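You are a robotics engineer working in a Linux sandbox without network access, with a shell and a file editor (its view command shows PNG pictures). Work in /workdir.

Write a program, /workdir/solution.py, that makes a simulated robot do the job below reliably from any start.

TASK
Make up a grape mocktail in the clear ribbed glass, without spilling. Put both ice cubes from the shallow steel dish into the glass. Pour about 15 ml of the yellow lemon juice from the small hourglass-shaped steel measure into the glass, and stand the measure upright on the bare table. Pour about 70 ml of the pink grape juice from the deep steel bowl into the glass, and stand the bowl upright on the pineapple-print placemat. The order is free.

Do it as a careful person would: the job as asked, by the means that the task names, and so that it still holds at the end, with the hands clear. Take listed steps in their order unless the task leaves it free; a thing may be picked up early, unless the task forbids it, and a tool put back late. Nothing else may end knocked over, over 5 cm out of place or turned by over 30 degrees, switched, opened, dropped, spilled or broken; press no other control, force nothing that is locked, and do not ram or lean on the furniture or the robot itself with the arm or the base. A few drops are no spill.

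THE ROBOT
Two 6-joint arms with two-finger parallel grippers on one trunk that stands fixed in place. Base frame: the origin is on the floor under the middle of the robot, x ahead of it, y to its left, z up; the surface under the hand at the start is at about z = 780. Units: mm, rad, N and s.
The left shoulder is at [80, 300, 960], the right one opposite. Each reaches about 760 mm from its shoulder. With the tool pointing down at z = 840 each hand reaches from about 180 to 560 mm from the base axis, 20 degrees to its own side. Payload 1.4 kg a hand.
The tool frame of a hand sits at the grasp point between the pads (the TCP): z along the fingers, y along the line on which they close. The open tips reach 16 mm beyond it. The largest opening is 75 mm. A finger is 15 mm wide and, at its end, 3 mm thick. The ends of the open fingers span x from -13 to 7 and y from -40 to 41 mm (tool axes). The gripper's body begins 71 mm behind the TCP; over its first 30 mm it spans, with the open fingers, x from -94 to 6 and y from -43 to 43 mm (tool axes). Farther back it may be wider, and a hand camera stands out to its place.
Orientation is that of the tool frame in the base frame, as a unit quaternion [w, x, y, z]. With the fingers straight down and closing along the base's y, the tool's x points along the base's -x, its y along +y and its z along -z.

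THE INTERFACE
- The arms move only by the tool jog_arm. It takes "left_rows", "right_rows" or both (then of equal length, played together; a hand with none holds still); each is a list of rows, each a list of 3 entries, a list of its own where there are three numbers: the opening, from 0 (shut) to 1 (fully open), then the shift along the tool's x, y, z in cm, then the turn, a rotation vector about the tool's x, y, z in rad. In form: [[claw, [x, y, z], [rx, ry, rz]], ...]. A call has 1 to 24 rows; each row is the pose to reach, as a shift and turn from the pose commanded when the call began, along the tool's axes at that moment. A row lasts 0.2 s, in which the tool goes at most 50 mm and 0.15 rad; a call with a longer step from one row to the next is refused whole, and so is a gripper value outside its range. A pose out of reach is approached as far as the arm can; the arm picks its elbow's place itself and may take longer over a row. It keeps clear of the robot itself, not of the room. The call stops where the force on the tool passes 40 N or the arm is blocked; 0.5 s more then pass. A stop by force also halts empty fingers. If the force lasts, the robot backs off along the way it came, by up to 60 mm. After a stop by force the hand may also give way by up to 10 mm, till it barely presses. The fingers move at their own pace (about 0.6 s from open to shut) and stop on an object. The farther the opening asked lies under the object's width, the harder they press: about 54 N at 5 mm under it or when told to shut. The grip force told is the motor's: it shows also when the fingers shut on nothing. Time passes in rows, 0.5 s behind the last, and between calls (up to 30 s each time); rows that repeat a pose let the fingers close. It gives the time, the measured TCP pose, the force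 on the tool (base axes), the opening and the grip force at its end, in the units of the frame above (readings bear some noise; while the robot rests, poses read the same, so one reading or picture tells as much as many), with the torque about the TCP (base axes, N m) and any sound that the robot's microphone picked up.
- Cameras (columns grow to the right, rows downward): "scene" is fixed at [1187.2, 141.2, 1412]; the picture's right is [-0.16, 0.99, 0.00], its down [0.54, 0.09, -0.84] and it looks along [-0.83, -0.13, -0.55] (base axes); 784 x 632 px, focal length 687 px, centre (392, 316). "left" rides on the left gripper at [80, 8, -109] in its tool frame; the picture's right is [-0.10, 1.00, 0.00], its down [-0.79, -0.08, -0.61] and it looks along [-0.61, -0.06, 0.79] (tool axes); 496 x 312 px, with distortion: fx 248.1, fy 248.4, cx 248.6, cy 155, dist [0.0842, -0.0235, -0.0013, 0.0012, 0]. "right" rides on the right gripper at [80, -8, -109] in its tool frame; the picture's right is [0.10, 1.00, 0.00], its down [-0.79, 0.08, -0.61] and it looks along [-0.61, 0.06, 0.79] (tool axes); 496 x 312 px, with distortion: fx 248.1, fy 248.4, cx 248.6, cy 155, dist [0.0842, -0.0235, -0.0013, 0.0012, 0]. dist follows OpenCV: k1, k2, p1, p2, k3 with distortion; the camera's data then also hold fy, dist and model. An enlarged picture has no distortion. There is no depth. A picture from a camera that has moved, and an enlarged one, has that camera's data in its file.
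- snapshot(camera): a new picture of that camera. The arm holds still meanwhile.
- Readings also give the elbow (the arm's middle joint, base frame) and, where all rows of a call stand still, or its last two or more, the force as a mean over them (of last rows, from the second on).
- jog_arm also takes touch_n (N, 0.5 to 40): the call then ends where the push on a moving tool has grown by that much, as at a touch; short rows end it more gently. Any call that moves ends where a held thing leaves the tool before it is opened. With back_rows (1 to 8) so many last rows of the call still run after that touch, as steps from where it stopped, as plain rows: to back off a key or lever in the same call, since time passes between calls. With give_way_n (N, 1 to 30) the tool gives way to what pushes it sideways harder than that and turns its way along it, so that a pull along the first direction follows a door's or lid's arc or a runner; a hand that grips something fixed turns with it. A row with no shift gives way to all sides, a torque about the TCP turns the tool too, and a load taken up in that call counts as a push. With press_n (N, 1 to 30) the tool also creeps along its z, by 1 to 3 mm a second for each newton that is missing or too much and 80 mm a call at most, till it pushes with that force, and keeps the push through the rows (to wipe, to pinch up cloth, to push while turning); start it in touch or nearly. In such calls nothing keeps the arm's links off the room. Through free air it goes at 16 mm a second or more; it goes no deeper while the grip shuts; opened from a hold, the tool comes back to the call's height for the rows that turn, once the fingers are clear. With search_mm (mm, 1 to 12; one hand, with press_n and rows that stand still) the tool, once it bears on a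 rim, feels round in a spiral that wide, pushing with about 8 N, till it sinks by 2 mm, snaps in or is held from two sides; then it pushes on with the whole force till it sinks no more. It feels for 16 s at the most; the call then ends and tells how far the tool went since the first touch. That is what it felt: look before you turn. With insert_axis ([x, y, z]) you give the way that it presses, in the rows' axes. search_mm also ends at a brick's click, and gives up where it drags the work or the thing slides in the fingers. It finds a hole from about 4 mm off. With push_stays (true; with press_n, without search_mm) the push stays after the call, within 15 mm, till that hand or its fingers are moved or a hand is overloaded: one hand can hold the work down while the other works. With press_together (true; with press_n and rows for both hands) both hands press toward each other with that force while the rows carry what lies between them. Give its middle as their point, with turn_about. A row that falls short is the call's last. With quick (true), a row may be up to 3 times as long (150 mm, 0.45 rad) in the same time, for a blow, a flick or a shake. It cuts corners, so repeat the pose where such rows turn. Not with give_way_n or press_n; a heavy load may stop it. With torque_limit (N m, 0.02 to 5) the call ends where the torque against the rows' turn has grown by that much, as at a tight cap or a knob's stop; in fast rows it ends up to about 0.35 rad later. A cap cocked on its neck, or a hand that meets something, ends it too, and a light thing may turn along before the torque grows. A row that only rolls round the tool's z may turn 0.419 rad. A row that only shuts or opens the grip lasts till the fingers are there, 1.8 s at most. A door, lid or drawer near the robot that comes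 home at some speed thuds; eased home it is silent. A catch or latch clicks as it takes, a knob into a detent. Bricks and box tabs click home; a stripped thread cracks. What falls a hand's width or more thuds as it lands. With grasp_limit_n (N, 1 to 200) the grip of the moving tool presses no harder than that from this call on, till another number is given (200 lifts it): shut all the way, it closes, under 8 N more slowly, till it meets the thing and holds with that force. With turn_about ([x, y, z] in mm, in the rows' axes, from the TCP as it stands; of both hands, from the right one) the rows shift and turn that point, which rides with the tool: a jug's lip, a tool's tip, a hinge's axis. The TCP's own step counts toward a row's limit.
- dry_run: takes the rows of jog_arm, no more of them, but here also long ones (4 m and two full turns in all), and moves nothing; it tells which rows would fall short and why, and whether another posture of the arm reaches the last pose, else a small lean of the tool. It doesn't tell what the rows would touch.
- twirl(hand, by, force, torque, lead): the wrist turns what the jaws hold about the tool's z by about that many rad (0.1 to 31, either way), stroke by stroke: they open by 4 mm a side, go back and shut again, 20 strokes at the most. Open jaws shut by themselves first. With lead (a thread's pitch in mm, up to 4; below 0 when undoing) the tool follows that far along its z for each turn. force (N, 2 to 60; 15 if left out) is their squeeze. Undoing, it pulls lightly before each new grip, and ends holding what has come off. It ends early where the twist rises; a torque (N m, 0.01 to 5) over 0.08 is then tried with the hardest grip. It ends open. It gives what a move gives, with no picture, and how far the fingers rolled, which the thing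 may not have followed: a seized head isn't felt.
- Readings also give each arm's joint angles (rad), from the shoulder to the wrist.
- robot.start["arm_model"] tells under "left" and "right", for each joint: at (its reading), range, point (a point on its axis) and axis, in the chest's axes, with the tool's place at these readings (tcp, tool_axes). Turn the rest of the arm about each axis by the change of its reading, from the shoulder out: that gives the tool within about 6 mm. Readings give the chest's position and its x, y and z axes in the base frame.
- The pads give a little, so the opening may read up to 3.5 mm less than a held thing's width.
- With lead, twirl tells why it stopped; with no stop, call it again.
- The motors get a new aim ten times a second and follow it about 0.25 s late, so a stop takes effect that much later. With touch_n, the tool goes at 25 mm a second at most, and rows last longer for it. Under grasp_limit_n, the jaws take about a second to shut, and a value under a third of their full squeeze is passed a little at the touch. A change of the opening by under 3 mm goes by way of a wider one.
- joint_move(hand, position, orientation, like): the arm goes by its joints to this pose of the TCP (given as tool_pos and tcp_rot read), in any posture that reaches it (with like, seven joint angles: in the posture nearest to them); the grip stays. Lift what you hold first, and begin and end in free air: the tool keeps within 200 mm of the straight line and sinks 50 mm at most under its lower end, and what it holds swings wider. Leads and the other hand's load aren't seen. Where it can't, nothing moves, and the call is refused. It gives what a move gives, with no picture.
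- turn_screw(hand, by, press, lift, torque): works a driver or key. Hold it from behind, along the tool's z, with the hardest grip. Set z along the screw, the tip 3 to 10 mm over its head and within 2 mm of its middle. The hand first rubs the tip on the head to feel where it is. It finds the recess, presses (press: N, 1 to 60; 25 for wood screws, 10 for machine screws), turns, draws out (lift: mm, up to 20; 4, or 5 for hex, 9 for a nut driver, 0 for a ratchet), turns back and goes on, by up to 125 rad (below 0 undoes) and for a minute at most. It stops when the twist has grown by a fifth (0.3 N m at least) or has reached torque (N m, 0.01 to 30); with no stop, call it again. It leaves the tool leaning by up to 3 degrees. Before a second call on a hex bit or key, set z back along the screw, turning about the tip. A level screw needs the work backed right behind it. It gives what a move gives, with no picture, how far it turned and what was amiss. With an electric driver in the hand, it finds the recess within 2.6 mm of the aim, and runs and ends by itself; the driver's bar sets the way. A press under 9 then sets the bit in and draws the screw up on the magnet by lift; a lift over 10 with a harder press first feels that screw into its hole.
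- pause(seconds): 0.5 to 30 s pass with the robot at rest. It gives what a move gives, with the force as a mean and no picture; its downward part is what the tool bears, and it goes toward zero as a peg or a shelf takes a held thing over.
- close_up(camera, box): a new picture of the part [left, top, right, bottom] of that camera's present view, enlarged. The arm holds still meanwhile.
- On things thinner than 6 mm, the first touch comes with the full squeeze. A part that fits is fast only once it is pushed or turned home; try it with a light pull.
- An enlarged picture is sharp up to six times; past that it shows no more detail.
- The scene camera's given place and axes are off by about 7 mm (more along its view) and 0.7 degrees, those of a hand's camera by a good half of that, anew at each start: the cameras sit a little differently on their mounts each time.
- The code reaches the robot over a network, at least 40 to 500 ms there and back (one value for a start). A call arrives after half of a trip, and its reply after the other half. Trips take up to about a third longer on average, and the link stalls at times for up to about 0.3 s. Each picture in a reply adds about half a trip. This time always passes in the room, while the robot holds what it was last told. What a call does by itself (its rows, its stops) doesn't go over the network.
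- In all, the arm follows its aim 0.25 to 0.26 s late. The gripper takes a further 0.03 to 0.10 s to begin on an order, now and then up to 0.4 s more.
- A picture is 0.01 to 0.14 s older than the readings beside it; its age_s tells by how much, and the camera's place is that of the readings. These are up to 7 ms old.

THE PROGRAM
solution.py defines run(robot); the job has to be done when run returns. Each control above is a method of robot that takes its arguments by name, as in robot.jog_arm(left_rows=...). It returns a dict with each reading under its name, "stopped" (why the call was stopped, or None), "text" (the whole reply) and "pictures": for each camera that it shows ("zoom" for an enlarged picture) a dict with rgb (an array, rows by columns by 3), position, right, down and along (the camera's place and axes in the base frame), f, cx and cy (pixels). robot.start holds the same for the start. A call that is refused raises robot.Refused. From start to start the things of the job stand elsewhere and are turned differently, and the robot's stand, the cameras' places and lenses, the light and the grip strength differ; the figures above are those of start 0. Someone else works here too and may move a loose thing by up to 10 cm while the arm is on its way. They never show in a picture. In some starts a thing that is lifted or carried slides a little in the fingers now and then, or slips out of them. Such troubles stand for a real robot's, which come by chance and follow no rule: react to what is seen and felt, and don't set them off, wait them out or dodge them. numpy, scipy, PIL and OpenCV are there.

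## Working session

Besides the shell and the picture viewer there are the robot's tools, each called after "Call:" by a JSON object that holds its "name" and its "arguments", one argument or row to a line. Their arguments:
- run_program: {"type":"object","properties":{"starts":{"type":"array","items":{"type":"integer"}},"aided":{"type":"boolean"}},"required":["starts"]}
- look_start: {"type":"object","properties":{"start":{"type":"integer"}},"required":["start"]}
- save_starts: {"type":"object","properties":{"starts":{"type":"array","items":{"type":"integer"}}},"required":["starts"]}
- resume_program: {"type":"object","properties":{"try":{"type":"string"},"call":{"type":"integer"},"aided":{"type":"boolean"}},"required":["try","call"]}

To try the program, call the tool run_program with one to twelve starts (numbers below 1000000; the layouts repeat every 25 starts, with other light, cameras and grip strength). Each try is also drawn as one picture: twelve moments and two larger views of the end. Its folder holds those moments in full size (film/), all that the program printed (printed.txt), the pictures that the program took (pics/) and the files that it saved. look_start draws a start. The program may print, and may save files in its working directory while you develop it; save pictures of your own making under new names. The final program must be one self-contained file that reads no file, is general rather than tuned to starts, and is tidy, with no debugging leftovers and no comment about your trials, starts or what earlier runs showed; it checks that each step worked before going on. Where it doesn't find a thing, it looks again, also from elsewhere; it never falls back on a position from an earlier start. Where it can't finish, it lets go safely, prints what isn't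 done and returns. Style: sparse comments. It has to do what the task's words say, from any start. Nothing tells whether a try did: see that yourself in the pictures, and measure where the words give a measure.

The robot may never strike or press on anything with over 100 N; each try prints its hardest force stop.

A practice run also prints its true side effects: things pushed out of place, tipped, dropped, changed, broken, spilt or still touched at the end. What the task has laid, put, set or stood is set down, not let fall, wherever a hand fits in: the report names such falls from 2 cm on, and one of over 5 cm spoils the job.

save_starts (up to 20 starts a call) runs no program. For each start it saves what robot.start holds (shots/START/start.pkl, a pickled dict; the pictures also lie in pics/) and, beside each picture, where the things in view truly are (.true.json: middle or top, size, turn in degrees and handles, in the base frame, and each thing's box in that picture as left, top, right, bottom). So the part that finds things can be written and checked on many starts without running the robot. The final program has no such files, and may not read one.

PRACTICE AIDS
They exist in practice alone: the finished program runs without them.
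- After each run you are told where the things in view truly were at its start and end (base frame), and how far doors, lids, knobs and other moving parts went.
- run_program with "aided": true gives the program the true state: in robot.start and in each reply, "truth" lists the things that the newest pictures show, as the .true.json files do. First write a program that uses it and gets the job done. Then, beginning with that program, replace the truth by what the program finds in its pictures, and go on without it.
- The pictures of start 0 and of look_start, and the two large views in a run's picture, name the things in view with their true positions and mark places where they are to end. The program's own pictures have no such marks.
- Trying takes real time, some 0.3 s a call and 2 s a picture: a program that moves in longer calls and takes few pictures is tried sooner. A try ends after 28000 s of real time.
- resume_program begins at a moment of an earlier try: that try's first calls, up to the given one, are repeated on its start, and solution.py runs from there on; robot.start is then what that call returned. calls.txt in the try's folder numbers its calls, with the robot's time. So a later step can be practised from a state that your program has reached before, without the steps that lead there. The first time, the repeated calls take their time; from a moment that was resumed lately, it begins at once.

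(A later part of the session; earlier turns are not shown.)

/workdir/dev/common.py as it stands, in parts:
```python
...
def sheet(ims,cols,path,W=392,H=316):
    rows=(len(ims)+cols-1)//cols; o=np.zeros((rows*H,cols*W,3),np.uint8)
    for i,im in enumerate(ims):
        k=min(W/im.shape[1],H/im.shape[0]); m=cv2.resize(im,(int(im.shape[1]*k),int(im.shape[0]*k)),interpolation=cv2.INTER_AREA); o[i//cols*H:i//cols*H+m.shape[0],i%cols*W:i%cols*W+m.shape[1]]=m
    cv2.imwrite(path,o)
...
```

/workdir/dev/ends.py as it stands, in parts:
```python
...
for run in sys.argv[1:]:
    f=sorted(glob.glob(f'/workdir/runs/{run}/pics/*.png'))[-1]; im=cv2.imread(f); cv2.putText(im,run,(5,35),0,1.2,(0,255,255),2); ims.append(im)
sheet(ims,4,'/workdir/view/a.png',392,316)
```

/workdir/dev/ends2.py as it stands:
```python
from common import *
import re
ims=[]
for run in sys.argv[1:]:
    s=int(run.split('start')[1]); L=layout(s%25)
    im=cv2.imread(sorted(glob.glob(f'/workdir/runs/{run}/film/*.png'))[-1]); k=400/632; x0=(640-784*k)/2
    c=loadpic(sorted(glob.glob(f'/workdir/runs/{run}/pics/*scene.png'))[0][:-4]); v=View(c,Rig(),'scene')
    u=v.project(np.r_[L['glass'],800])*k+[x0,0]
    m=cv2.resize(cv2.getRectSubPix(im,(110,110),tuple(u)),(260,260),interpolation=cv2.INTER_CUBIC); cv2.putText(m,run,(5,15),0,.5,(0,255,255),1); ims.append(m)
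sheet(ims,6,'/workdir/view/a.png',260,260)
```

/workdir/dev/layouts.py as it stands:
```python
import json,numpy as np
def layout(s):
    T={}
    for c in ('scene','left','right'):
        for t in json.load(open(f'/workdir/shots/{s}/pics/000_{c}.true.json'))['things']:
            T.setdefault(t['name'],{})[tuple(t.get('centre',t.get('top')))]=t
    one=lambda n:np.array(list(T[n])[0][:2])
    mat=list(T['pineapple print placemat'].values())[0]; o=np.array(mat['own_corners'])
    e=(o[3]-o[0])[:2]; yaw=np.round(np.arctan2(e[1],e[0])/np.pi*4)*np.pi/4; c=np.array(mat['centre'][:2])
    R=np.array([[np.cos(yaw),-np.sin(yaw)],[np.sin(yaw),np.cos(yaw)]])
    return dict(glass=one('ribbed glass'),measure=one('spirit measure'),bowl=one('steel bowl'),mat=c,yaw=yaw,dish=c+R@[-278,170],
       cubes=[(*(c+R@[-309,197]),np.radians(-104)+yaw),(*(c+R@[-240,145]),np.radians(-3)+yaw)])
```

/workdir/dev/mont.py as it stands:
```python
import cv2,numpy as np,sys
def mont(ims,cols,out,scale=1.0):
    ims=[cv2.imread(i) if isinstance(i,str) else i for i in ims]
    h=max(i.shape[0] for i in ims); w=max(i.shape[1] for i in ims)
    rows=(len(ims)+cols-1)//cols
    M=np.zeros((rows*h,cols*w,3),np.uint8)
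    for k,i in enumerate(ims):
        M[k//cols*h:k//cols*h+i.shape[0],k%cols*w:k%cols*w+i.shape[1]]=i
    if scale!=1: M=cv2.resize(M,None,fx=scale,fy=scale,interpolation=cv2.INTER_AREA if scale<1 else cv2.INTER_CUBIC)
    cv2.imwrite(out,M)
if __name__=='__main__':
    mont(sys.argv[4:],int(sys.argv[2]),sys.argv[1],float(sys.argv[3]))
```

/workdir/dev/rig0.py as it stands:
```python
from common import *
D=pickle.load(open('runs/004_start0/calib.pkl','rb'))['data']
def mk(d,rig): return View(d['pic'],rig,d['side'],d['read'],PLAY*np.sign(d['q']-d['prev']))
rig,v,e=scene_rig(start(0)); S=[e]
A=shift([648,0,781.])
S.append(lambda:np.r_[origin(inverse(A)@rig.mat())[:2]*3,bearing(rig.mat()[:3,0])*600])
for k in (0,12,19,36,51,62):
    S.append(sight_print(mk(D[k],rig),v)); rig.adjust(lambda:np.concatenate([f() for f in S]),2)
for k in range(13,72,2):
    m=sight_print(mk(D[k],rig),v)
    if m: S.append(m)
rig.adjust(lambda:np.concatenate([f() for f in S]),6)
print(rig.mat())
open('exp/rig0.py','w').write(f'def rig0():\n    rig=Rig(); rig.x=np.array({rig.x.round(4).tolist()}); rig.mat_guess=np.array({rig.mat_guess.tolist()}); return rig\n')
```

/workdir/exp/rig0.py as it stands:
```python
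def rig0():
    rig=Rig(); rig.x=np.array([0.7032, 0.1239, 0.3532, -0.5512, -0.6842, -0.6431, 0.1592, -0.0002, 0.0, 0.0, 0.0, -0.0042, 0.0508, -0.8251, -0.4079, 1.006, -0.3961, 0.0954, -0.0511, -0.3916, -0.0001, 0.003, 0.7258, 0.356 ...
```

Call:
{"name": "run_program", "arguments": {
  "starts": [100,101,102,103,104,105,106,107,108,109,110,111]
}}

```text
start 100: the program ran to its end; ended at 537 s after 279 calls; force stops 0; side effects: none; picture: runs/029_start100/film.png
truly, at the start (base frame, mm): ice cube middle [339.0, 197.0, 792.0], turned -104.0 degrees; ribbed glass middle [426.0, -60.0, 838.0], turned -100.0 degrees; ice cube middle [408.0, 145.0, 792.0], turned -3.0 degrees; spirit measure middle [368.0, -212.0, 824.0], turned -96.0 degrees; dark wooden table top [670.0, 0.0, 780.0], turned -90.0 degrees; steel bowl middle [728.0, -50.0, 812.0], turned 82.0 degrees; pineapple print placemat middle [648.0, 0.0, 781.0], its own corners [[468.0, 260.0, 781.0], [468.0, -260.0, 781.0], [828.0, -260.0, 781.0], [828.0, 260.0, 781.0]], 100% lying open; black grape middle [524.0, 340.0, 791.0], turned -83.0 degrees; black grape middle [515.0, 364.0, 790.0], turned -174.0 degrees; ice dish middle [370.0, 170.0, 798.0], turned -90.0 degrees; black grape middle [510.0, 391.0, 791.0], turned 67.0 degrees; black grape middle [556.0, 336.0, 791.0], turned 39.0 degrees; black grape middle [528.0, 407.0, 790.0], turned 144.0 degrees; black grape middle [557.0, 369.0, 791.0], turned 119.0 degrees; grape dish middle [560.0, 375.0, 798.0], turned -90.0 degrees; black grape middle [555.0, 395.0, 790.0], turned -19.0 degrees
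truly, at the end (base frame, mm): ribbed glass middle [426.0, -60.0, 838.0], turned -100.0 degrees; spirit measure middle [353.0, -210.0, 824.0], turned -106.0 degrees; dark wooden table top [670.0, 0.0, 780.0], turned -90.0 degrees; steel bowl middle [728.0, -50.0, 812.0], turned 84.0 degrees; pineapple print placemat middle [648.0, 0.0, 781.0], its own corners [[468.0, 260.0, 781.0], [468.0, -260.0, 781.0], [828.0, -260.0, 781.0], [828.0, 260.0, 781.0]], 100% lying open; kitchen scale tare button middle [494.0, 565.0, 799.0], slid to -0.0 (shut 0.0, open 2.0); lemon half middle [525.0, -545.0, 813.0], turned -90.0 degrees; black grape middle [510.0, 391.0, 791.0], turned 67.0 degrees; black grape middle [528.0, 407.0, 790.0], turned 144.0 degrees; sugar spoon middle [558.0, 488.0, 784.0], turned 2.0 degrees; black grape middle [515.0, 364.0, 790.0], turned -174.0 degrees; black grape middle [550.0, 422.0, 790.0], turned 12.0 degrees; black grape middle [555.0, 395.0, 790.0], turned -19.0 degrees; black grape middle [524.0, 340.0, 791.0], turned -83.0 degrees; lemon half middle [560.0, -615.0, 811.0], turned 10.0 degrees; grape dish middle [560.0, 375.0, 798.0], turned -90.0 degrees
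truly, parts that move: kitchen scale tare button slides from 0 (shut) to 2 (open) mm: -0 at the start, -0 to -0 on the way, -0 at the end; blender speed dial turns from 0 (shut) to 120 (open) degrees: 0 at the start, 0 to 0 on the way, 0 at the end

start 101: the program ran to its end; ended at 383 s after 263 calls; force stops 0; side effects: none; picture: runs/029_start101/film.png
truly, at the start (base frame, mm): ice cube middle [389.0, 147.0, 792.0], turned -104.0 degrees; ribbed glass middle [425.0, -120.0, 838.0], turned -104.0 degrees; ice cube middle [458.0, 95.0, 792.0], turned -3.0 degrees; spirit measure middle [407.0, -205.0, 824.0], turned 161.0 degrees; dark wooden table top [720.0, -50.0, 780.0], turned -90.0 degrees; steel bowl middle [780.0, -54.0, 812.0], turned -134.0 degrees; pineapple print placemat middle [698.0, -50.0, 781.0], its own corners [[518.0, 210.0, 781.0], [518.0, -310.0, 781.0], [878.0, -310.0, 781.0], [878.0, 210.0, 781.0]], 100% lying open; black grape middle [560.0, 341.0, 791.0], turned 67.0 degrees; black grape middle [565.0, 314.0, 790.0], turned -174.0 degrees; black grape middle [574.0, 290.0, 791.0], turned -83.0 degrees; ice dish middle [420.0, 120.0, 798.0], turned -90.0 degrees; black grape middle [578.0, 357.0, 790.0], turned 144.0 degrees; black grape middle [606.0, 286.0, 791.0], turned 39.0 degrees; black grape middle [607.0, 319.0, 791.0], turned 119.0 degrees; black grape middle [605.0, 345.0, 790.0], turned -19.0 degrees; grape dish middle [610.0, 325.0, 798.0], turned -90.0 degrees
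truly, at the end (base frame, mm): ribbed glass middle [425.0, -120.0, 838.0], turned -104.0 degrees; spirit measure middle [410.0, -219.0, 824.0], turned 152.0 degrees; dark wooden table top [720.0, -50.0, 780.0], turned -90.0 degrees; steel bowl middle [749.0, -69.0, 812.0], turned -142.0 degrees; pineapple print placemat middle [698.0, -50.0, 781.0], its own corners [[518.0, 210.0, 781.0], [518.0, -310.0, 781.0], [878.0, -310.0, 781.0], [878.0, 210.0, 781.0]], 100% lying open; lemon half middle [575.0, -595.0, 813.0], turned -90.0 degrees; grape dish middle [610.0, 325.0, 798.0], turned -90.0 degrees; lemon half middle [610.0, -665.0, 811.0], turned 10.0 degrees; lemon half middle [665.0, -600.0, 814.0], turned -40.0 degrees; mint sprig middle [564.0, -756.0, 799.0], turned -105.0 degrees; wooden board middle [630.0, -680.0, 788.0], turned -90.0 degrees; ice dish middle [420.0, 120.0, 798.0], turned -90.0 degrees
truly, parts that move: kitchen scale tare button slides from 0 (shut) to 2 (open) mm: -0 at the start, -0 to -0 on the way, -0 at the end; blender speed dial turns from 0 (shut) to 120 (open) degrees: 0 at the start, 0 to 0 on the way, 0 at the end; blender paddle turns from 0 (shut) to 180 (open) degrees: -0 at the start, -0 to -0 on the way, -0 at the end

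start 102: the program ran to its end; ended at 446 s after 243 calls; force stops 0; side effects: none; picture: runs/029_start102/film.png
truly, at the start (base frame, mm): ice cube middle [389.0, 147.0, 792.0], turned -104.0 degrees; ribbed glass middle [395.0, -97.0, 838.0], turned 144.0 degrees; ice cube middle [458.0, 95.0, 792.0], turned -3.0 degrees; spirit measure middle [375.0, -303.0, 824.0], turned 62.0 degrees; dark wooden table top [720.0, -50.0, 780.0], turned -90.0 degrees; steel bowl middle [736.0, -25.0, 812.0], turned -121.0 degrees; pineapple print placemat middle [698.0, -50.0, 781.0], its own corners [[518.0, 210.0, 781.0], [518.0, -310.0, 781.0], [878.0, -310.0, 781.0], [878.0, 210.0, 781.0]], 100% lying open; black grape middle [560.0, 341.0, 791.0], turned 67.0 degrees; black grape middle [565.0, 314.0, 790.0], turned -174.0 degrees; black grape middle [574.0, 290.0, 791.0], turned -83.0 degrees; ice dish middle [420.0, 120.0, 798.0], turned -90.0 degrees; black grape middle [578.0, 357.0, 790.0], turned 144.0 degrees; black grape middle [606.0, 286.0, 791.0], turned 39.0 degrees; black grape middle [607.0, 319.0, 791.0], turned 119.0 degrees; black grape middle [605.0, 345.0, 790.0], turned -19.0 degrees; grape dish middle [610.0, 325.0, 798.0], turned -90.0 degrees
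truly, at the end (base frame, mm): ribbed glass middle [395.0, -97.0, 838.0], turned 144.0 degrees; spirit measure middle [374.0, -302.0, 824.0], turned 61.0 degrees; dark wooden table top [720.0, -50.0, 780.0], turned -90.0 degrees; steel bowl middle [721.0, -27.0, 812.0], turned -124.0 degrees; pineapple print placemat middle [698.0, -50.0, 781.0], its own corners [[518.0, 210.0, 781.0], [518.0, -310.0, 781.0], [878.0, -310.0, 781.0], [878.0, 210.0, 781.0]], 100% lying open; kitchen scale tare button middle [544.0, 515.0, 799.0], slid to -0.0 (shut 0.0, open 2.0); lemon half middle [575.0, -595.0, 813.0], turned -90.0 degrees; black grape middle [560.0, 341.0, 791.0], turned 67.0 degrees; sugar spoon middle [608.0, 438.0, 784.0], turned 2.0 degrees; black grape middle [578.0, 357.0, 790.0], turned 144.0 degrees; black grape middle [565.0, 314.0, 790.0], turned -174.0 degrees; black grape middle [600.0, 372.0, 790.0], turned 12.0 degrees; black grape middle [605.0, 345.0, 790.0], turned -19.0 degrees; kitchen scale middle [630.0, 570.0, 789.0], turned -90.0 degrees; black grape middle [574.0, 290.0, 791.0], turned -83.0 degrees; grape dish middle [610.0, 325.0, 798.0], turned -90.0 degrees
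truly, parts that move: kitchen scale tare button slides from 0 (shut) to 2 (open) mm: -0 at the start, -0 to -0 on the way, -0 at the end

start 103: the program ran to its end; ended at 442 s after 270 calls; force stops 0; side effects: none; picture: runs/029_start103/film.png
truly, at the start (base frame, mm): ice cube middle [339.0, 97.0, 792.0], turned -104.0 degrees; ribbed glass middle [398.0, -130.0, 838.0], turned -140.0 degrees; ice cube middle [408.0, 45.0, 792.0], turned -3.0 degrees; spirit measure middle [305.0, -247.0, 824.0], turned -161.0 degrees; dark wooden table top [670.0, -100.0, 780.0], turned -90.0 degrees; steel bowl middle [741.0, -158.0, 812.0], turned 151.0 degrees; pineapple print placemat middle [648.0, -100.0, 781.0], its own corners [[468.0, 160.0, 781.0], [468.0, -360.0, 781.0], [828.0, -360.0, 781.0], [828.0, 160.0, 781.0]], 100% lying open; black grape middle [510.0, 291.0, 791.0], turned 67.0 degrees; black grape middle [515.0, 264.0, 790.0], turned -174.0 degrees; black grape middle [528.0, 307.0, 790.0], turned 144.0 degrees; black grape middle [524.0, 240.0, 791.0], turned -83.0 degrees; black grape middle [550.0, 322.0, 790.0], turned 12.0 degrees; black grape middle [555.0, 295.0, 790.0], turned -19.0 degrees; black grape middle [557.0, 269.0, 791.0], turned 119.0 degrees; grape dish middle [560.0, 275.0, 798.0], turned -90.0 degrees; black grape middle [556.0, 236.0, 791.0], turned 39.0 degrees
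truly, at the end (base frame, mm): ribbed glass middle [398.0, -130.0, 838.0], turned -140.0 degrees; spirit measure middle [305.0, -250.0, 824.0], turned -164.0 degrees; dark wooden table top [670.0, -100.0, 780.0], turned -90.0 degrees; steel bowl middle [741.0, -158.0, 812.0], turned 157.0 degrees; pineapple print placemat middle [648.0, -100.0, 781.0], its own corners [[468.0, 160.0, 781.0], [468.0, -360.0, 781.0], [828.0, -360.0, 781.0], [828.0, 160.0, 781.0]], 100% lying open; lemon half middle [525.0, -645.0, 813.0], turned -90.0 degrees; black grape middle [510.0, 291.0, 791.0], turned 67.0 degrees; black grape middle [515.0, 264.0, 790.0], turned -174.0 degrees; grape dish middle [560.0, 275.0, 798.0], turned -90.0 degrees; black grape middle [524.0, 240.0, 791.0], turned -83.0 degrees; lemon half middle [560.0, -715.0, 811.0], turned 10.0 degrees; lemon half middle [615.0, -650.0, 814.0], turned -40.0 degrees; black grape middle [556.0, 236.0, 791.0], turned 39.0 degrees; wooden board middle [580.0, -730.0, 788.0], turned -90.0 degrees; mint sprig middle [514.0, -806.0, 799.0], turned -105.0 degrees
truly, parts that move: kitchen scale tare button slides from 0 (shut) to 2 (open) mm: -0 at the start, -0 to -0 on the way, -0 at the end; blender speed dial turns from 0 (shut) to 120 (open) degrees: 0 at the start, 0 to 0 on the way, 0 at the end

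start 104: the program ran to its end; ended at 383 s after 278 calls; force stops 0; side effects: none; picture: runs/029_start104/film.png
truly, at the start (base frame, mm): ice cube middle [389.0, 247.0, 792.0], turned -104.0 degrees; ribbed glass middle [428.0, 83.0, 838.0], turned -66.0 degrees; ice cube middle [458.0, 195.0, 792.0], turned -3.0 degrees; spirit measure middle [303.0, -164.0, 824.0], turned -66.0 degrees; dark wooden table top [720.0, 50.0, 780.0], turned -90.0 degrees; steel bowl middle [635.0, 159.0, 812.0], turned -39.0 degrees; pineapple print placemat middle [698.0, 50.0, 781.0], its own corners [[518.0, 310.0, 781.0], [518.0, -210.0, 781.0], [878.0, -210.0, 781.0], [878.0, 310.0, 781.0]], 100% lying open; ice dish middle [420.0, 220.0, 798.0], turned -90.0 degrees; black grape middle [574.0, 390.0, 791.0], turned -83.0 degrees; black grape middle [565.0, 414.0, 790.0], turned -174.0 degrees; black grape middle [560.0, 441.0, 791.0], turned 67.0 degrees; black grape middle [606.0, 386.0, 791.0], turned 39.0 degrees; black grape middle [578.0, 457.0, 790.0], turned 144.0 degrees; black grape middle [607.0, 419.0, 791.0], turned 119.0 degrees; grape dish middle [610.0, 425.0, 798.0], turned -90.0 degrees; black grape middle [605.0, 445.0, 790.0], turned -19.0 degrees
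truly, at the end (base frame, mm): ribbed glass middle [428.0, 83.0, 838.0], turned -66.0 degrees; spirit measure middle [363.0, -135.0, 824.0], turned -58.0 degrees; dark wooden table top [720.0, 50.0, 780.0], turned -90.0 degrees; steel bowl middle [634.0, 155.0, 812.0], turned -33.0 degrees; pineapple print placemat middle [698.0, 50.0, 781.0], its own corners [[518.0, 310.0, 781.0], [518.0, -210.0, 781.0], [878.0, -210.0, 781.0], [878.0, 310.0, 781.0]], 100% lying open; lemon half middle [575.0, -495.0, 813.0], turned -90.0 degrees; black grape middle [560.0, 441.0, 791.0], turned 67.0 degrees; black grape middle [565.0, 414.0, 790.0], turned -174.0 degrees; black grape middle [578.0, 457.0, 790.0], turned 144.0 degrees; black grape middle [574.0, 390.0, 791.0], turned -83.0 degrees; black grape middle [600.0, 472.0, 790.0], turned 12.0 degrees; sugar spoon middle [608.0, 538.0, 784.0], turned 2.0 degrees; lemon half middle [610.0, -565.0, 811.0], turned 10.0 degrees; black grape middle [605.0, 445.0, 790.0], turned -19.0 degrees; mint sprig middle [564.0, -656.0, 799.0], turned -105.0 degrees; ice dish middle [420.0, 220.0, 798.0], turned -90.0 degrees
truly, parts that move: kitchen scale tare button slides from 0 (shut) to 2 (open) mm: -0 at the start, -0 to -0 on the way, -0 at the end

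start 105: the program ran to its end; ended at 521 s after 265 calls; force stops 0; side effects: none; picture: runs/029_start105/film.png
truly, at the start (base frame, mm): ice cube middle [389.0, 347.0, 792.0], turned -104.0 degrees; ribbed glass middle [358.0, 170.0, 838.0], turned -152.0 degrees; ice cube middle [458.0, 295.0, 792.0], turned -3.0 degrees; spirit measure middle [308.0, -100.0, 824.0], turned 17.0 degrees; dark wooden table top [720.0, 150.0, 780.0], turned -90.0 degrees; steel bowl middle [736.0, 15.0, 812.0], turned -77.0 degrees; pineapple print placemat middle [698.0, 150.0, 781.0], its own corners [[518.0, 410.0, 781.0], [518.0, -110.0, 781.0], [878.0, -110.0, 781.0], [878.0, 410.0, 781.0]], 100% lying open; ice dish middle [420.0, 320.0, 798.0], turned -90.0 degrees; lemon half middle [575.0, -395.0, 813.0], turned -90.0 degrees; lemon half middle [610.0, -465.0, 811.0], turned 10.0 degrees; black grape middle [565.0, 514.0, 790.0], turned -174.0 degrees; lemon half middle [665.0, -400.0, 814.0], turned -40.0 degrees; black grape middle [560.0, 541.0, 791.0], turned 67.0 degrees; wooden board middle [630.0, -480.0, 788.0], turned -90.0 degrees; mint sprig middle [564.0, -556.0, 799.0], turned -105.0 degrees; grape dish middle [610.0, 525.0, 798.0], turned -90.0 degrees
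truly, at the end (base frame, mm): ribbed glass middle [358.0, 170.0, 838.0], turned -152.0 degrees; spirit measure middle [336.0, -102.0, 824.0], turned 16.0 degrees; dark wooden table top [720.0, 150.0, 780.0], turned -90.0 degrees; steel bowl middle [719.0, 16.0, 812.0], turned -65.0 degrees; pineapple print placemat middle [698.0, 150.0, 781.0], its own corners [[518.0, 410.0, 781.0], [518.0, -110.0, 781.0], [878.0, -110.0, 781.0], [878.0, 410.0, 781.0]], 100% lying open; ice dish middle [420.0, 320.0, 798.0], turned -90.0 degrees; mint sprig middle [564.0, -556.0, 799.0], turned -105.0 degrees; lemon half middle [575.0, -395.0, 813.0], turned -90.0 degrees; lemon half middle [610.0, -465.0, 811.0], turned 10.0 degrees; grape dish middle [610.0, 525.0, 798.0], turned -90.0 degrees; wooden board middle [630.0, -480.0, 788.0], turned -90.0 degrees; mint sprig middle [630.0, -561.0, 799.0], turned -80.0 degrees; lemon half middle [665.0, -400.0, 814.0], turned -40.0 degrees; mint sprig middle [695.0, -541.0, 799.0], turned -55.0 degrees
truly, parts that move: blender speed dial turns from 0 (shut) to 120 (open) degrees: 0 at the start, 0 to 0 on the way, 0 at the end; blender paddle turns from 0 (shut) to 180 (open) degrees: -0 at the start, -0 to -0 on the way, -0 at the end

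start 106: the program ran to its end; ended at 449 s after 244 calls; force stops 0; side effects: none; picture: runs/029_start106/film.png
truly, at the start (base frame, mm): ice cube middle [339.0, 397.0, 792.0], turned -104.0 degrees; ribbed glass middle [315.0, 188.0, 838.0], turned -45.0 degrees; ice cube middle [408.0, 345.0, 792.0], turned -3.0 degrees; spirit measure middle [239.0, -37.0, 824.0], turned 71.0 degrees; dark wooden table top [670.0, 200.0, 780.0], turned -90.0 degrees; steel bowl middle [684.0, 158.0, 812.0], turned 129.0 degrees; pineapple print placemat middle [648.0, 200.0, 781.0], its own corners [[468.0, 460.0, 781.0], [468.0, -60.0, 781.0], [828.0, -60.0, 781.0], [828.0, 460.0, 781.0]], 100% lying open; ice dish middle [370.0, 370.0, 798.0], turned -90.0 degrees; lemon half middle [525.0, -345.0, 813.0], turned -90.0 degrees; lemon half middle [615.0, -350.0, 814.0], turned -40.0 degrees; wooden board middle [580.0, -430.0, 788.0], turned -90.0 degrees; mint sprig middle [514.0, -506.0, 799.0], turned -105.0 degrees; black grape middle [524.0, 540.0, 791.0], turned -83.0 degrees; mint sprig middle [580.0, -511.0, 799.0], turned -80.0 degrees; black grape middle [556.0, 536.0, 791.0], turned 39.0 degrees; black grape middle [515.0, 564.0, 790.0], turned -174.0 degrees
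truly, at the end (base frame, mm): ribbed glass middle [315.0, 188.0, 838.0], turned -45.0 degrees; ice cube middle [320.0, 182.0, 835.0], turned 128.0 degrees; spirit measure middle [300.0, -37.0, 824.0], turned 77.0 degrees; dark wooden table top [670.0, 200.0, 780.0], turned -90.0 degrees; steel bowl middle [688.0, 159.0, 812.0], turned 129.0 degrees; pineapple print placemat middle [648.0, 200.0, 781.0], its own corners [[468.0, 460.0, 781.0], [468.0, -60.0, 781.0], [828.0, -60.0, 781.0], [828.0, 460.0, 781.0]], 100% lying open; ice dish middle [370.0, 370.0, 798.0], turned -90.0 degrees; mint sprig middle [514.0, -506.0, 799.0], turned -105.0 degrees; black grape middle [524.0, 540.0, 791.0], turned -83.0 degrees; black grape middle [515.0, 564.0, 790.0], turned -174.0 degrees; black grape middle [510.0, 591.0, 791.0], turned 67.0 degrees; lemon half middle [525.0, -345.0, 813.0], turned -90.0 degrees; lemon half middle [560.0, -415.0, 811.0], turned 10.0 degrees; black grape middle [556.0, 536.0, 791.0], turned 39.0 degrees; black grape middle [528.0, 607.0, 790.0], turned 144.0 degrees; mint sprig middle [580.0, -511.0, 799.0], turned -80.0 degrees
truly, parts that move: blender speed dial turns from 0 (shut) to 120 (open) degrees: 0 at the start, 0 to 0 on the way, 0 at the end; right table drawer slides from 0 (shut) to 320 (open) mm: 0 at the start, 0 to 0 on the way, 0 at the end

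start 107: the program ran to its end; ended at 446 s after 291 calls; force stops 0; side effects: none; picture: runs/029_start107/film.png
truly, at the start (base frame, mm): ice cube middle [389.0, 147.0, 792.0], turned -104.0 degrees; ribbed glass middle [409.0, -108.0, 838.0], turned -79.0 degrees; ice cube middle [458.0, 95.0, 792.0], turned -3.0 degrees; spirit measure middle [485.0, -209.0, 824.0], turned 116.0 degrees; dark wooden table top [720.0, -50.0, 780.0], turned -90.0 degrees; steel bowl middle [654.0, -70.0, 812.0], turned 156.0 degrees; pineapple print placemat middle [698.0, -50.0, 781.0], its own corners [[518.0, 210.0, 781.0], [518.0, -310.0, 781.0], [878.0, -310.0, 781.0], [878.0, 210.0, 781.0]], 100% lying open; black grape middle [560.0, 341.0, 791.0], turned 67.0 degrees; black grape middle [565.0, 314.0, 790.0], turned -174.0 degrees; black grape middle [574.0, 290.0, 791.0], turned -83.0 degrees; ice dish middle [420.0, 120.0, 798.0], turned -90.0 degrees; black grape middle [578.0, 357.0, 790.0], turned 144.0 degrees; black grape middle [606.0, 286.0, 791.0], turned 39.0 degrees; black grape middle [607.0, 319.0, 791.0], turned 119.0 degrees; black grape middle [605.0, 345.0, 790.0], turned -19.0 degrees; grape dish middle [610.0, 325.0, 798.0], turned -90.0 degrees
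truly, at the end (base frame, mm): ribbed glass middle [409.0, -108.0, 838.0], turned -79.0 degrees; spirit measure middle [457.0, -195.0, 824.0], turned 124.0 degrees; dark wooden table top [720.0, -50.0, 780.0], turned -90.0 degrees; steel bowl middle [654.0, -70.0, 812.0], turned 162.0 degrees; pineapple print placemat middle [698.0, -50.0, 781.0], its own corners [[518.0, 210.0, 781.0], [518.0, -310.0, 781.0], [878.0, -310.0, 781.0], [878.0, 210.0, 781.0]], 100% lying open; lemon half middle [575.0, -595.0, 813.0], turned -90.0 degrees; black grape middle [565.0, 314.0, 790.0], turned -174.0 degrees; black grape middle [574.0, 290.0, 791.0], turned -83.0 degrees; grape dish middle [610.0, 325.0, 798.0], turned -90.0 degrees; lemon half middle [610.0, -665.0, 811.0], turned 10.0 degrees; lemon half middle [665.0, -600.0, 814.0], turned -40.0 degrees; mint sprig middle [564.0, -756.0, 799.0], turned -105.0 degrees; wooden board middle [630.0, -680.0, 788.0], turned -90.0 degrees; ice dish middle [420.0, 120.0, 798.0], turned -90.0 degrees
truly, parts that move: kitchen scale tare button slides from 0 (shut) to 2 (open) mm: -0 at the start, -0 to -0 on the way, -0 at the end

start 108: the program ran to its end; ended at 367 s after 246 calls; force stops 0; side effects: none; picture: runs/029_start108/film.png
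truly, at the start (base frame, mm): ice cube middle [339.0, 147.0, 792.0], turned -104.0 degrees; ribbed glass middle [396.0, -190.0, 838.0], turned -52.0 degrees; ice cube middle [408.0, 95.0, 792.0], turned -3.0 degrees; spirit measure middle [414.0, -367.0, 824.0], turned -162.0 degrees; dark wooden table top [670.0, -50.0, 780.0], turned -90.0 degrees; steel bowl middle [650.0, 79.0, 812.0], turned 97.0 degrees; pineapple print placemat middle [648.0, -50.0, 781.0], its own corners [[468.0, 210.0, 781.0], [468.0, -310.0, 781.0], [828.0, -310.0, 781.0], [828.0, 210.0, 781.0]], 100% lying open; black grape middle [515.0, 314.0, 790.0], turned -174.0 degrees; black grape middle [510.0, 341.0, 791.0], turned 67.0 degrees; black grape middle [524.0, 290.0, 791.0], turned -83.0 degrees; black grape middle [528.0, 357.0, 790.0], turned 144.0 degrees; black grape middle [556.0, 286.0, 791.0], turned 39.0 degrees; black grape middle [557.0, 319.0, 791.0], turned 119.0 degrees; grape dish middle [560.0, 325.0, 798.0], turned -90.0 degrees; black grape middle [555.0, 345.0, 790.0], turned -19.0 degrees; black grape middle [550.0, 372.0, 790.0], turned 12.0 degrees
truly, at the end (base frame, mm): ice cube middle [391.0, -194.0, 817.0], turned -157.0 degrees; ribbed glass middle [396.0, -190.0, 838.0], turned -52.0 degrees; ice cube middle [403.0, -187.0, 836.0], turned -1.0 degrees; spirit measure middle [401.0, -368.0, 824.0], turned -162.0 degrees; dark wooden table top [670.0, -50.0, 780.0], turned -90.0 degrees; steel bowl middle [651.0, 78.0, 812.0], turned 93.0 degrees; pineapple print placemat middle [648.0, -50.0, 781.0], its own corners [[468.0, 210.0, 781.0], [468.0, -310.0, 781.0], [828.0, -310.0, 781.0], [828.0, 210.0, 781.0]], 100% lying open; lemon half middle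 [525.0, -595.0, 813.0], turned -90.0 degrees; black grape middle [510.0, 341.0, 791.0], turned 67.0 degrees; black grape middle [528.0, 357.0, 790.0], turned 144.0 degrees; black grape middle [515.0, 314.0, 790.0], turned -174.0 degrees; black grape middle [524.0, 290.0, 791.0], turned -83.0 degrees; grape dish middle [560.0, 325.0, 798.0], turned -90.0 degrees; black grape middle [557.0, 319.0, 791.0], turned 119.0 degrees; lemon half middle [560.0, -665.0, 811.0], turned 10.0 degrees; lemon half middle [615.0, -600.0, 814.0], turned -40.0 degrees
truly, parts that move: kitchen scale tare button slides from 0 (shut) to 2 (open) mm: -0 at the start, -0 to -0 on the way, -0 at the end

start 109: the program ran to its end; ended at 410 s after 247 calls; force stops 0; side effects: none; picture: runs/029_start109/film.png
truly, at the start (base frame, mm): ice cube middle [389.0, 147.0, 792.0], turned -104.0 degrees; ribbed glass middle [388.0, -141.0, 838.0], turned -57.0 degrees; ice cube middle [458.0, 95.0, 792.0], turned -3.0 degrees; spirit measure middle [516.0, -348.0, 824.0], turned 2.0 degrees; dark wooden table top [720.0, -50.0, 780.0], turned -90.0 degrees; steel bowl middle [647.0, 38.0, 812.0], turned 38.0 degrees; pineapple print placemat middle [698.0, -50.0, 781.0], its own corners [[518.0, 210.0, 781.0], [518.0, -310.0, 781.0], [878.0, -310.0, 781.0], [878.0, 210.0, 781.0]], 100% lying open; black grape middle [560.0, 341.0, 791.0], turned 67.0 degrees; black grape middle [565.0, 314.0, 790.0], turned -174.0 degrees; black grape middle [574.0, 290.0, 791.0], turned -83.0 degrees; ice dish middle [420.0, 120.0, 798.0], turned -90.0 degrees; black grape middle [578.0, 357.0, 790.0], turned 144.0 degrees; black grape middle [606.0, 286.0, 791.0], turned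 39.0 degrees; black grape middle [607.0, 319.0, 791.0], turned 119.0 degrees; black grape middle [605.0, 345.0, 790.0], turned -19.0 degrees; grape dish middle [610.0, 325.0, 798.0], turned -90.0 degrees
truly, at the end (base frame, mm): ice cube middle [383.0, -145.0, 817.0], turned -137.0 degrees; ribbed glass middle [388.0, -141.0, 838.0], turned -57.0 degrees; ice cube middle [397.0, -140.0, 835.0], turned 9.0 degrees; spirit measure middle [458.0, -377.0, 824.0], turned -10.0 degrees; dark wooden table top [720.0, -50.0, 780.0], turned -90.0 degrees; steel bowl middle [648.0, 39.0, 812.0], turned 37.0 degrees; pineapple print placemat middle [698.0, -50.0, 781.0], its own corners [[518.0, 210.0, 781.0], [518.0, -310.0, 781.0], [878.0, -310.0, 781.0], [878.0, 210.0, 781.0]], 100% lying open; lemon half middle [575.0, -595.0, 813.0], turned -90.0 degrees; black grape middle [560.0, 341.0, 791.0], turned 67.0 degrees; black grape middle [565.0, 314.0, 790.0], turned -174.0 degrees; black grape middle [600.0, 372.0, 790.0], turned 12.0 degrees; black grape middle [605.0, 345.0, 790.0], turned -19.0 degrees; kitchen scale middle [630.0, 570.0, 789.0], turned -90.0 degrees; black grape middle [574.0, 290.0, 791.0], turned -83.0 degrees; lemon half middle [610.0, -665.0, 811.0], turned 10.0 degrees; grape dish middle [610.0, 325.0, 798.0], turned -90.0 degrees
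truly, parts that move: kitchen scale tare button slides from 0 (shut) to 2 (open) mm: -0 at the start, -0 to -0 on the way, -0 at the end

start 110: the program ran to its end; ended at 369 s after 244 calls; force stops 0; side effects: none; picture: runs/029_start110/film.png
truly, at the start (base frame, mm): ice cube middle [389.0, 147.0, 792.0], turned -104.0 degrees; ribbed glass middle [374.0, -122.0, 838.0], turned -9.0 degrees; ice cube middle [458.0, 95.0, 792.0], turned -3.0 degrees; spirit measure middle [379.0, -274.0, 824.0], turned -12.0 degrees; dark wooden table top [720.0, -50.0, 780.0], turned -90.0 degrees; steel bowl middle [728.0, -177.0, 812.0], turned 170.0 degrees; pineapple print placemat middle [698.0, -50.0, 781.0], its own corners [[518.0, 210.0, 781.0], [518.0, -310.0, 781.0], [878.0, -310.0, 781.0], [878.0, 210.0, 781.0]], 100% lying open; black grape middle [560.0, 341.0, 791.0], turned 67.0 degrees; black grape middle [565.0, 314.0, 790.0], turned -174.0 degrees; black grape middle [574.0, 290.0, 791.0], turned -83.0 degrees; ice dish middle [420.0, 120.0, 798.0], turned -90.0 degrees; black grape middle [578.0, 357.0, 790.0], turned 144.0 degrees; black grape middle [606.0, 286.0, 791.0], turned 39.0 degrees; black grape middle [607.0, 319.0, 791.0], turned 119.0 degrees; black grape middle [605.0, 345.0, 790.0], turned -19.0 degrees; grape dish middle [610.0, 325.0, 798.0], turned -90.0 degrees
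truly, at the end (base frame, mm): ribbed glass middle [374.0, -122.0, 838.0], turned -9.0 degrees; spirit measure middle [377.0, -271.0, 824.0], turned -7.0 degrees; dark wooden table top [720.0, -50.0, 780.0], turned -90.0 degrees; steel bowl middle [728.0, -179.0, 812.0], turned 161.0 degrees; pineapple print placemat middle [698.0, -50.0, 781.0], its own corners [[518.0, 210.0, 781.0], [518.0, -310.0, 781.0], [878.0, -310.0, 781.0], [878.0, 210.0, 781.0]], 100% lying open; kitchen scale tare button middle [544.0, 515.0, 799.0], slid to -0.0 (shut 0.0, open 2.0); lemon half middle [575.0, -595.0, 813.0], turned -90.0 degrees; black grape middle [560.0, 341.0, 791.0], turned 67.0 degrees; sugar spoon middle [608.0, 438.0, 784.0], turned 2.0 degrees; black grape middle [578.0, 357.0, 790.0], turned 144.0 degrees; black grape middle [565.0, 314.0, 790.0], turned -174.0 degrees; black grape middle [600.0, 372.0, 790.0], turned 12.0 degrees; kitchen scale middle [630.0, 570.0, 789.0], turned -90.0 degrees; black grape middle [605.0, 345.0, 790.0], turned -19.0 degrees; black grape middle [574.0, 290.0, 791.0], turned -83.0 degrees; lemon half middle [610.0, -665.0, 811.0], turned 10.0 degrees
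truly, parts that move: right table drawer slides from 0 (shut) to 320 (open) mm: 0 at the start, 0 to 0 on the way, 0 at the end; kitchen scale tare button slides from 0 (shut) to 2 (open) mm: -0 at the start, -0 to -0 on the way, -0 at the end

start 111: the program ran to its end; ended at 458 s after 246 calls; force stops 0; side effects: none; picture: runs/029_start111/film.png
truly, at the start (base frame, mm): ice cube middle [339.0, 197.0, 792.0], turned -104.0 degrees; ribbed glass middle [401.0, -112.0, 838.0], turned -57.0 degrees; ice cube middle [408.0, 145.0, 792.0], turned -3.0 degrees; spirit measure middle [419.0, -298.0, 824.0], turned 6.0 degrees; dark wooden table top [670.0, 0.0, 780.0], turned -90.0 degrees; steel bowl middle [765.0, 78.0, 812.0], turned -87.0 degrees; pineapple print placemat middle [648.0, 0.0, 781.0], its own corners [[468.0, 260.0, 781.0], [468.0, -260.0, 781.0], [828.0, -260.0, 781.0], [828.0, 260.0, 781.0]], 100% lying open; ice dish middle [370.0, 170.0, 798.0], turned -90.0 degrees; black grape middle [524.0, 340.0, 791.0], turned -83.0 degrees; black grape middle [515.0, 364.0, 790.0], turned -174.0 degrees; black grape middle [510.0, 391.0, 791.0], turned 67.0 degrees; black grape middle [556.0, 336.0, 791.0], turned 39.0 degrees; black grape middle [528.0, 407.0, 790.0], turned 144.0 degrees; black grape middle [557.0, 369.0, 791.0], turned 119.0 degrees; grape dish middle [560.0, 375.0, 798.0], turned -90.0 degrees; black grape middle [555.0, 395.0, 790.0], turned -19.0 degrees
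truly, at the end (base frame, mm): ribbed glass middle [368.0, -18.0, 838.0], turned -56.0 degrees; spirit measure middle [406.0, -300.0, 824.0], turned 5.0 degrees; dark wooden table top [670.0, 0.0, 780.0], turned -90.0 degrees; steel bowl middle [734.0, 77.0, 812.0], turned -75.0 degrees; pineapple print placemat middle [648.0, 0.0, 781.0], its own corners [[468.0, 260.0, 781.0], [468.0, -260.0, 781.0], [828.0, -260.0, 781.0], [828.0, 260.0, 781.0]], 100% lying open; lemon half middle [525.0, -545.0, 813.0], turned -90.0 degrees; black grape middle [510.0, 391.0, 791.0], turned 67.0 degrees; black grape middle [528.0, 407.0, 790.0], turned 144.0 degrees; black grape middle [515.0, 364.0, 790.0], turned -174.0 degrees; black grape middle [550.0, 422.0, 790.0], turned 12.0 degrees; black grape middle [524.0, 340.0, 791.0], turned -83.0 degrees; black grape middle [555.0, 395.0, 790.0], turned -19.0 degrees; lemon half middle [560.0, -615.0, 811.0], turned 10.0 degrees; grape dish middle [560.0, 375.0, 798.0], turned -90.0 degrees; black grape middle [557.0, 369.0, 791.0], turned 119.0 degrees; black grape middle [582.0, 417.0, 791.0], turned -5.0 degrees
truly, parts that move: blender speed dial turns from 0 (shut) to 120 (open) degrees: 0 at the start, 0 to 0 on the way, 0 at the end
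```

```bash
cd /workdir; for r in runs/029*; do echo "$r: $(cat $r/printed.txt | head -5) $(ls $r/pics | wc -l)"; done; ls runs/029_start100; ls runs/029_start100/pics | tail -30; tail -12 runs/029_start100/calls.txt | cut -c1-220; python dev/ends2.py $(ls runs | grep ^029)
```

```text
runs/029_start100:  262
runs/029_start101:  240
runs/029_start102:  240
runs/029_start103:  242
runs/029_start104:  268
runs/029_start105:  238
runs/029_start106:  226
runs/029_start107:  280
runs/029_start108:  236
runs/029_start109:  244
runs/029_start110:  226
runs/029_start111:  228
calls.txt
film
film.png
pics
printed.txt
solution.py
286_zoom.json
286_zoom.png
289_zoom.json
289_zoom.png
290_zoom.json
290_zoom.png
291_zoom.json
291_zoom.png
299_zoom.json
299_zoom.png
300_zoom.json
300_zoom.png
303_zoom.json
303_zoom.png
304_zoom.json
304_zoom.png
305_zoom.json
305_zoom.png
308_zoom.json
308_zoom.png
310_zoom.json
310_zoom.png
311_zoom.json
311_zoom.png
320_zoom.json
320_zoom.png
322_zoom.json
322_zoom.png
323_zoom.json
323_zoom.png
268 516.3 s close_up
269 519.4 s jog_arm
270 520.5 s jog_arm
271 522.2 s jog_arm
272 523.8 s jog_arm
273 525.3 s jog_arm
274 527.8 s jog_arm
275 530.0 s jog_arm
276 530.4 s close_up
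277 535.7 s jog_arm
278 536.2 s close_up
279 536.9 s close_up
```

View /workdir/view/a.png

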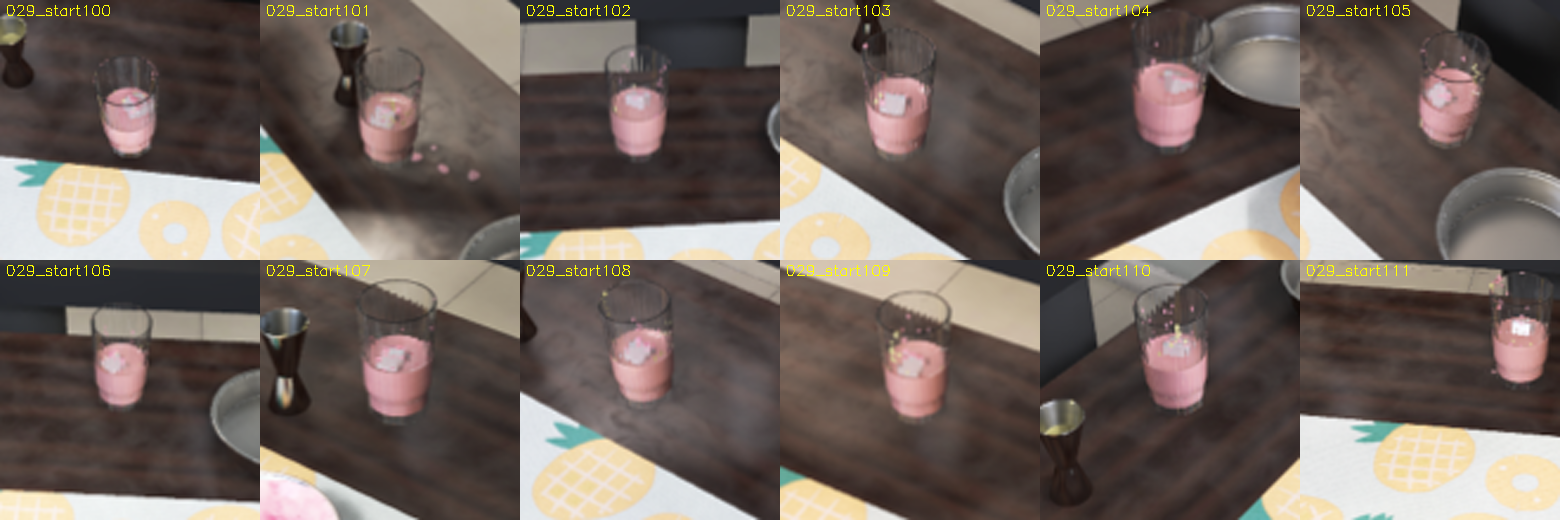

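```bash
cd /workdir && cat > dev/p.py <<'E'
from common import *
ims=[]
for arg in sys.argv[1:]:
    run,sel=arg.split(':'); F=sorted(glob.glob(f'/workdir/runs/{run}/pics/*.png'))
    if '..' in sel: a,b=sel.split('..'); F=F[int(a):int(b) if b else None]
    else: F=[f for f in F if int(f.split('/')[-1][:3]) in map(int,sel.split(','))]
    for f in F:
        im=cv2.imread(f); cv2.putText(im,run[-3:]+' '+f.split('/')[-1][:-4],(5,30),0,im.shape[1]/600,(0,255,255),2); ims.append(im)
c=2 if len(ims)<=4 else 4 if len(ims)<=12 else 6
sheet(ims,c,'/workdir/view/a.png',1560//c,int(1560/c*.8))
E
python dev/p.py 029_start101:-30..; cat runs/029_start101/pics/$(ls runs/029_start101/pics | grep json | tail -1)
```

```text
{"position": [871.9, 553.9, 1571.3], "right": [-0.8303, 0.5573, 0.0], "down": [0.3467, 0.5166, -0.7829], "along": [-0.4363, -0.65, -0.6222], "f": 3223.6, "cx": 1266.0, "cy": -448.2, "age_s": 0.112}
```

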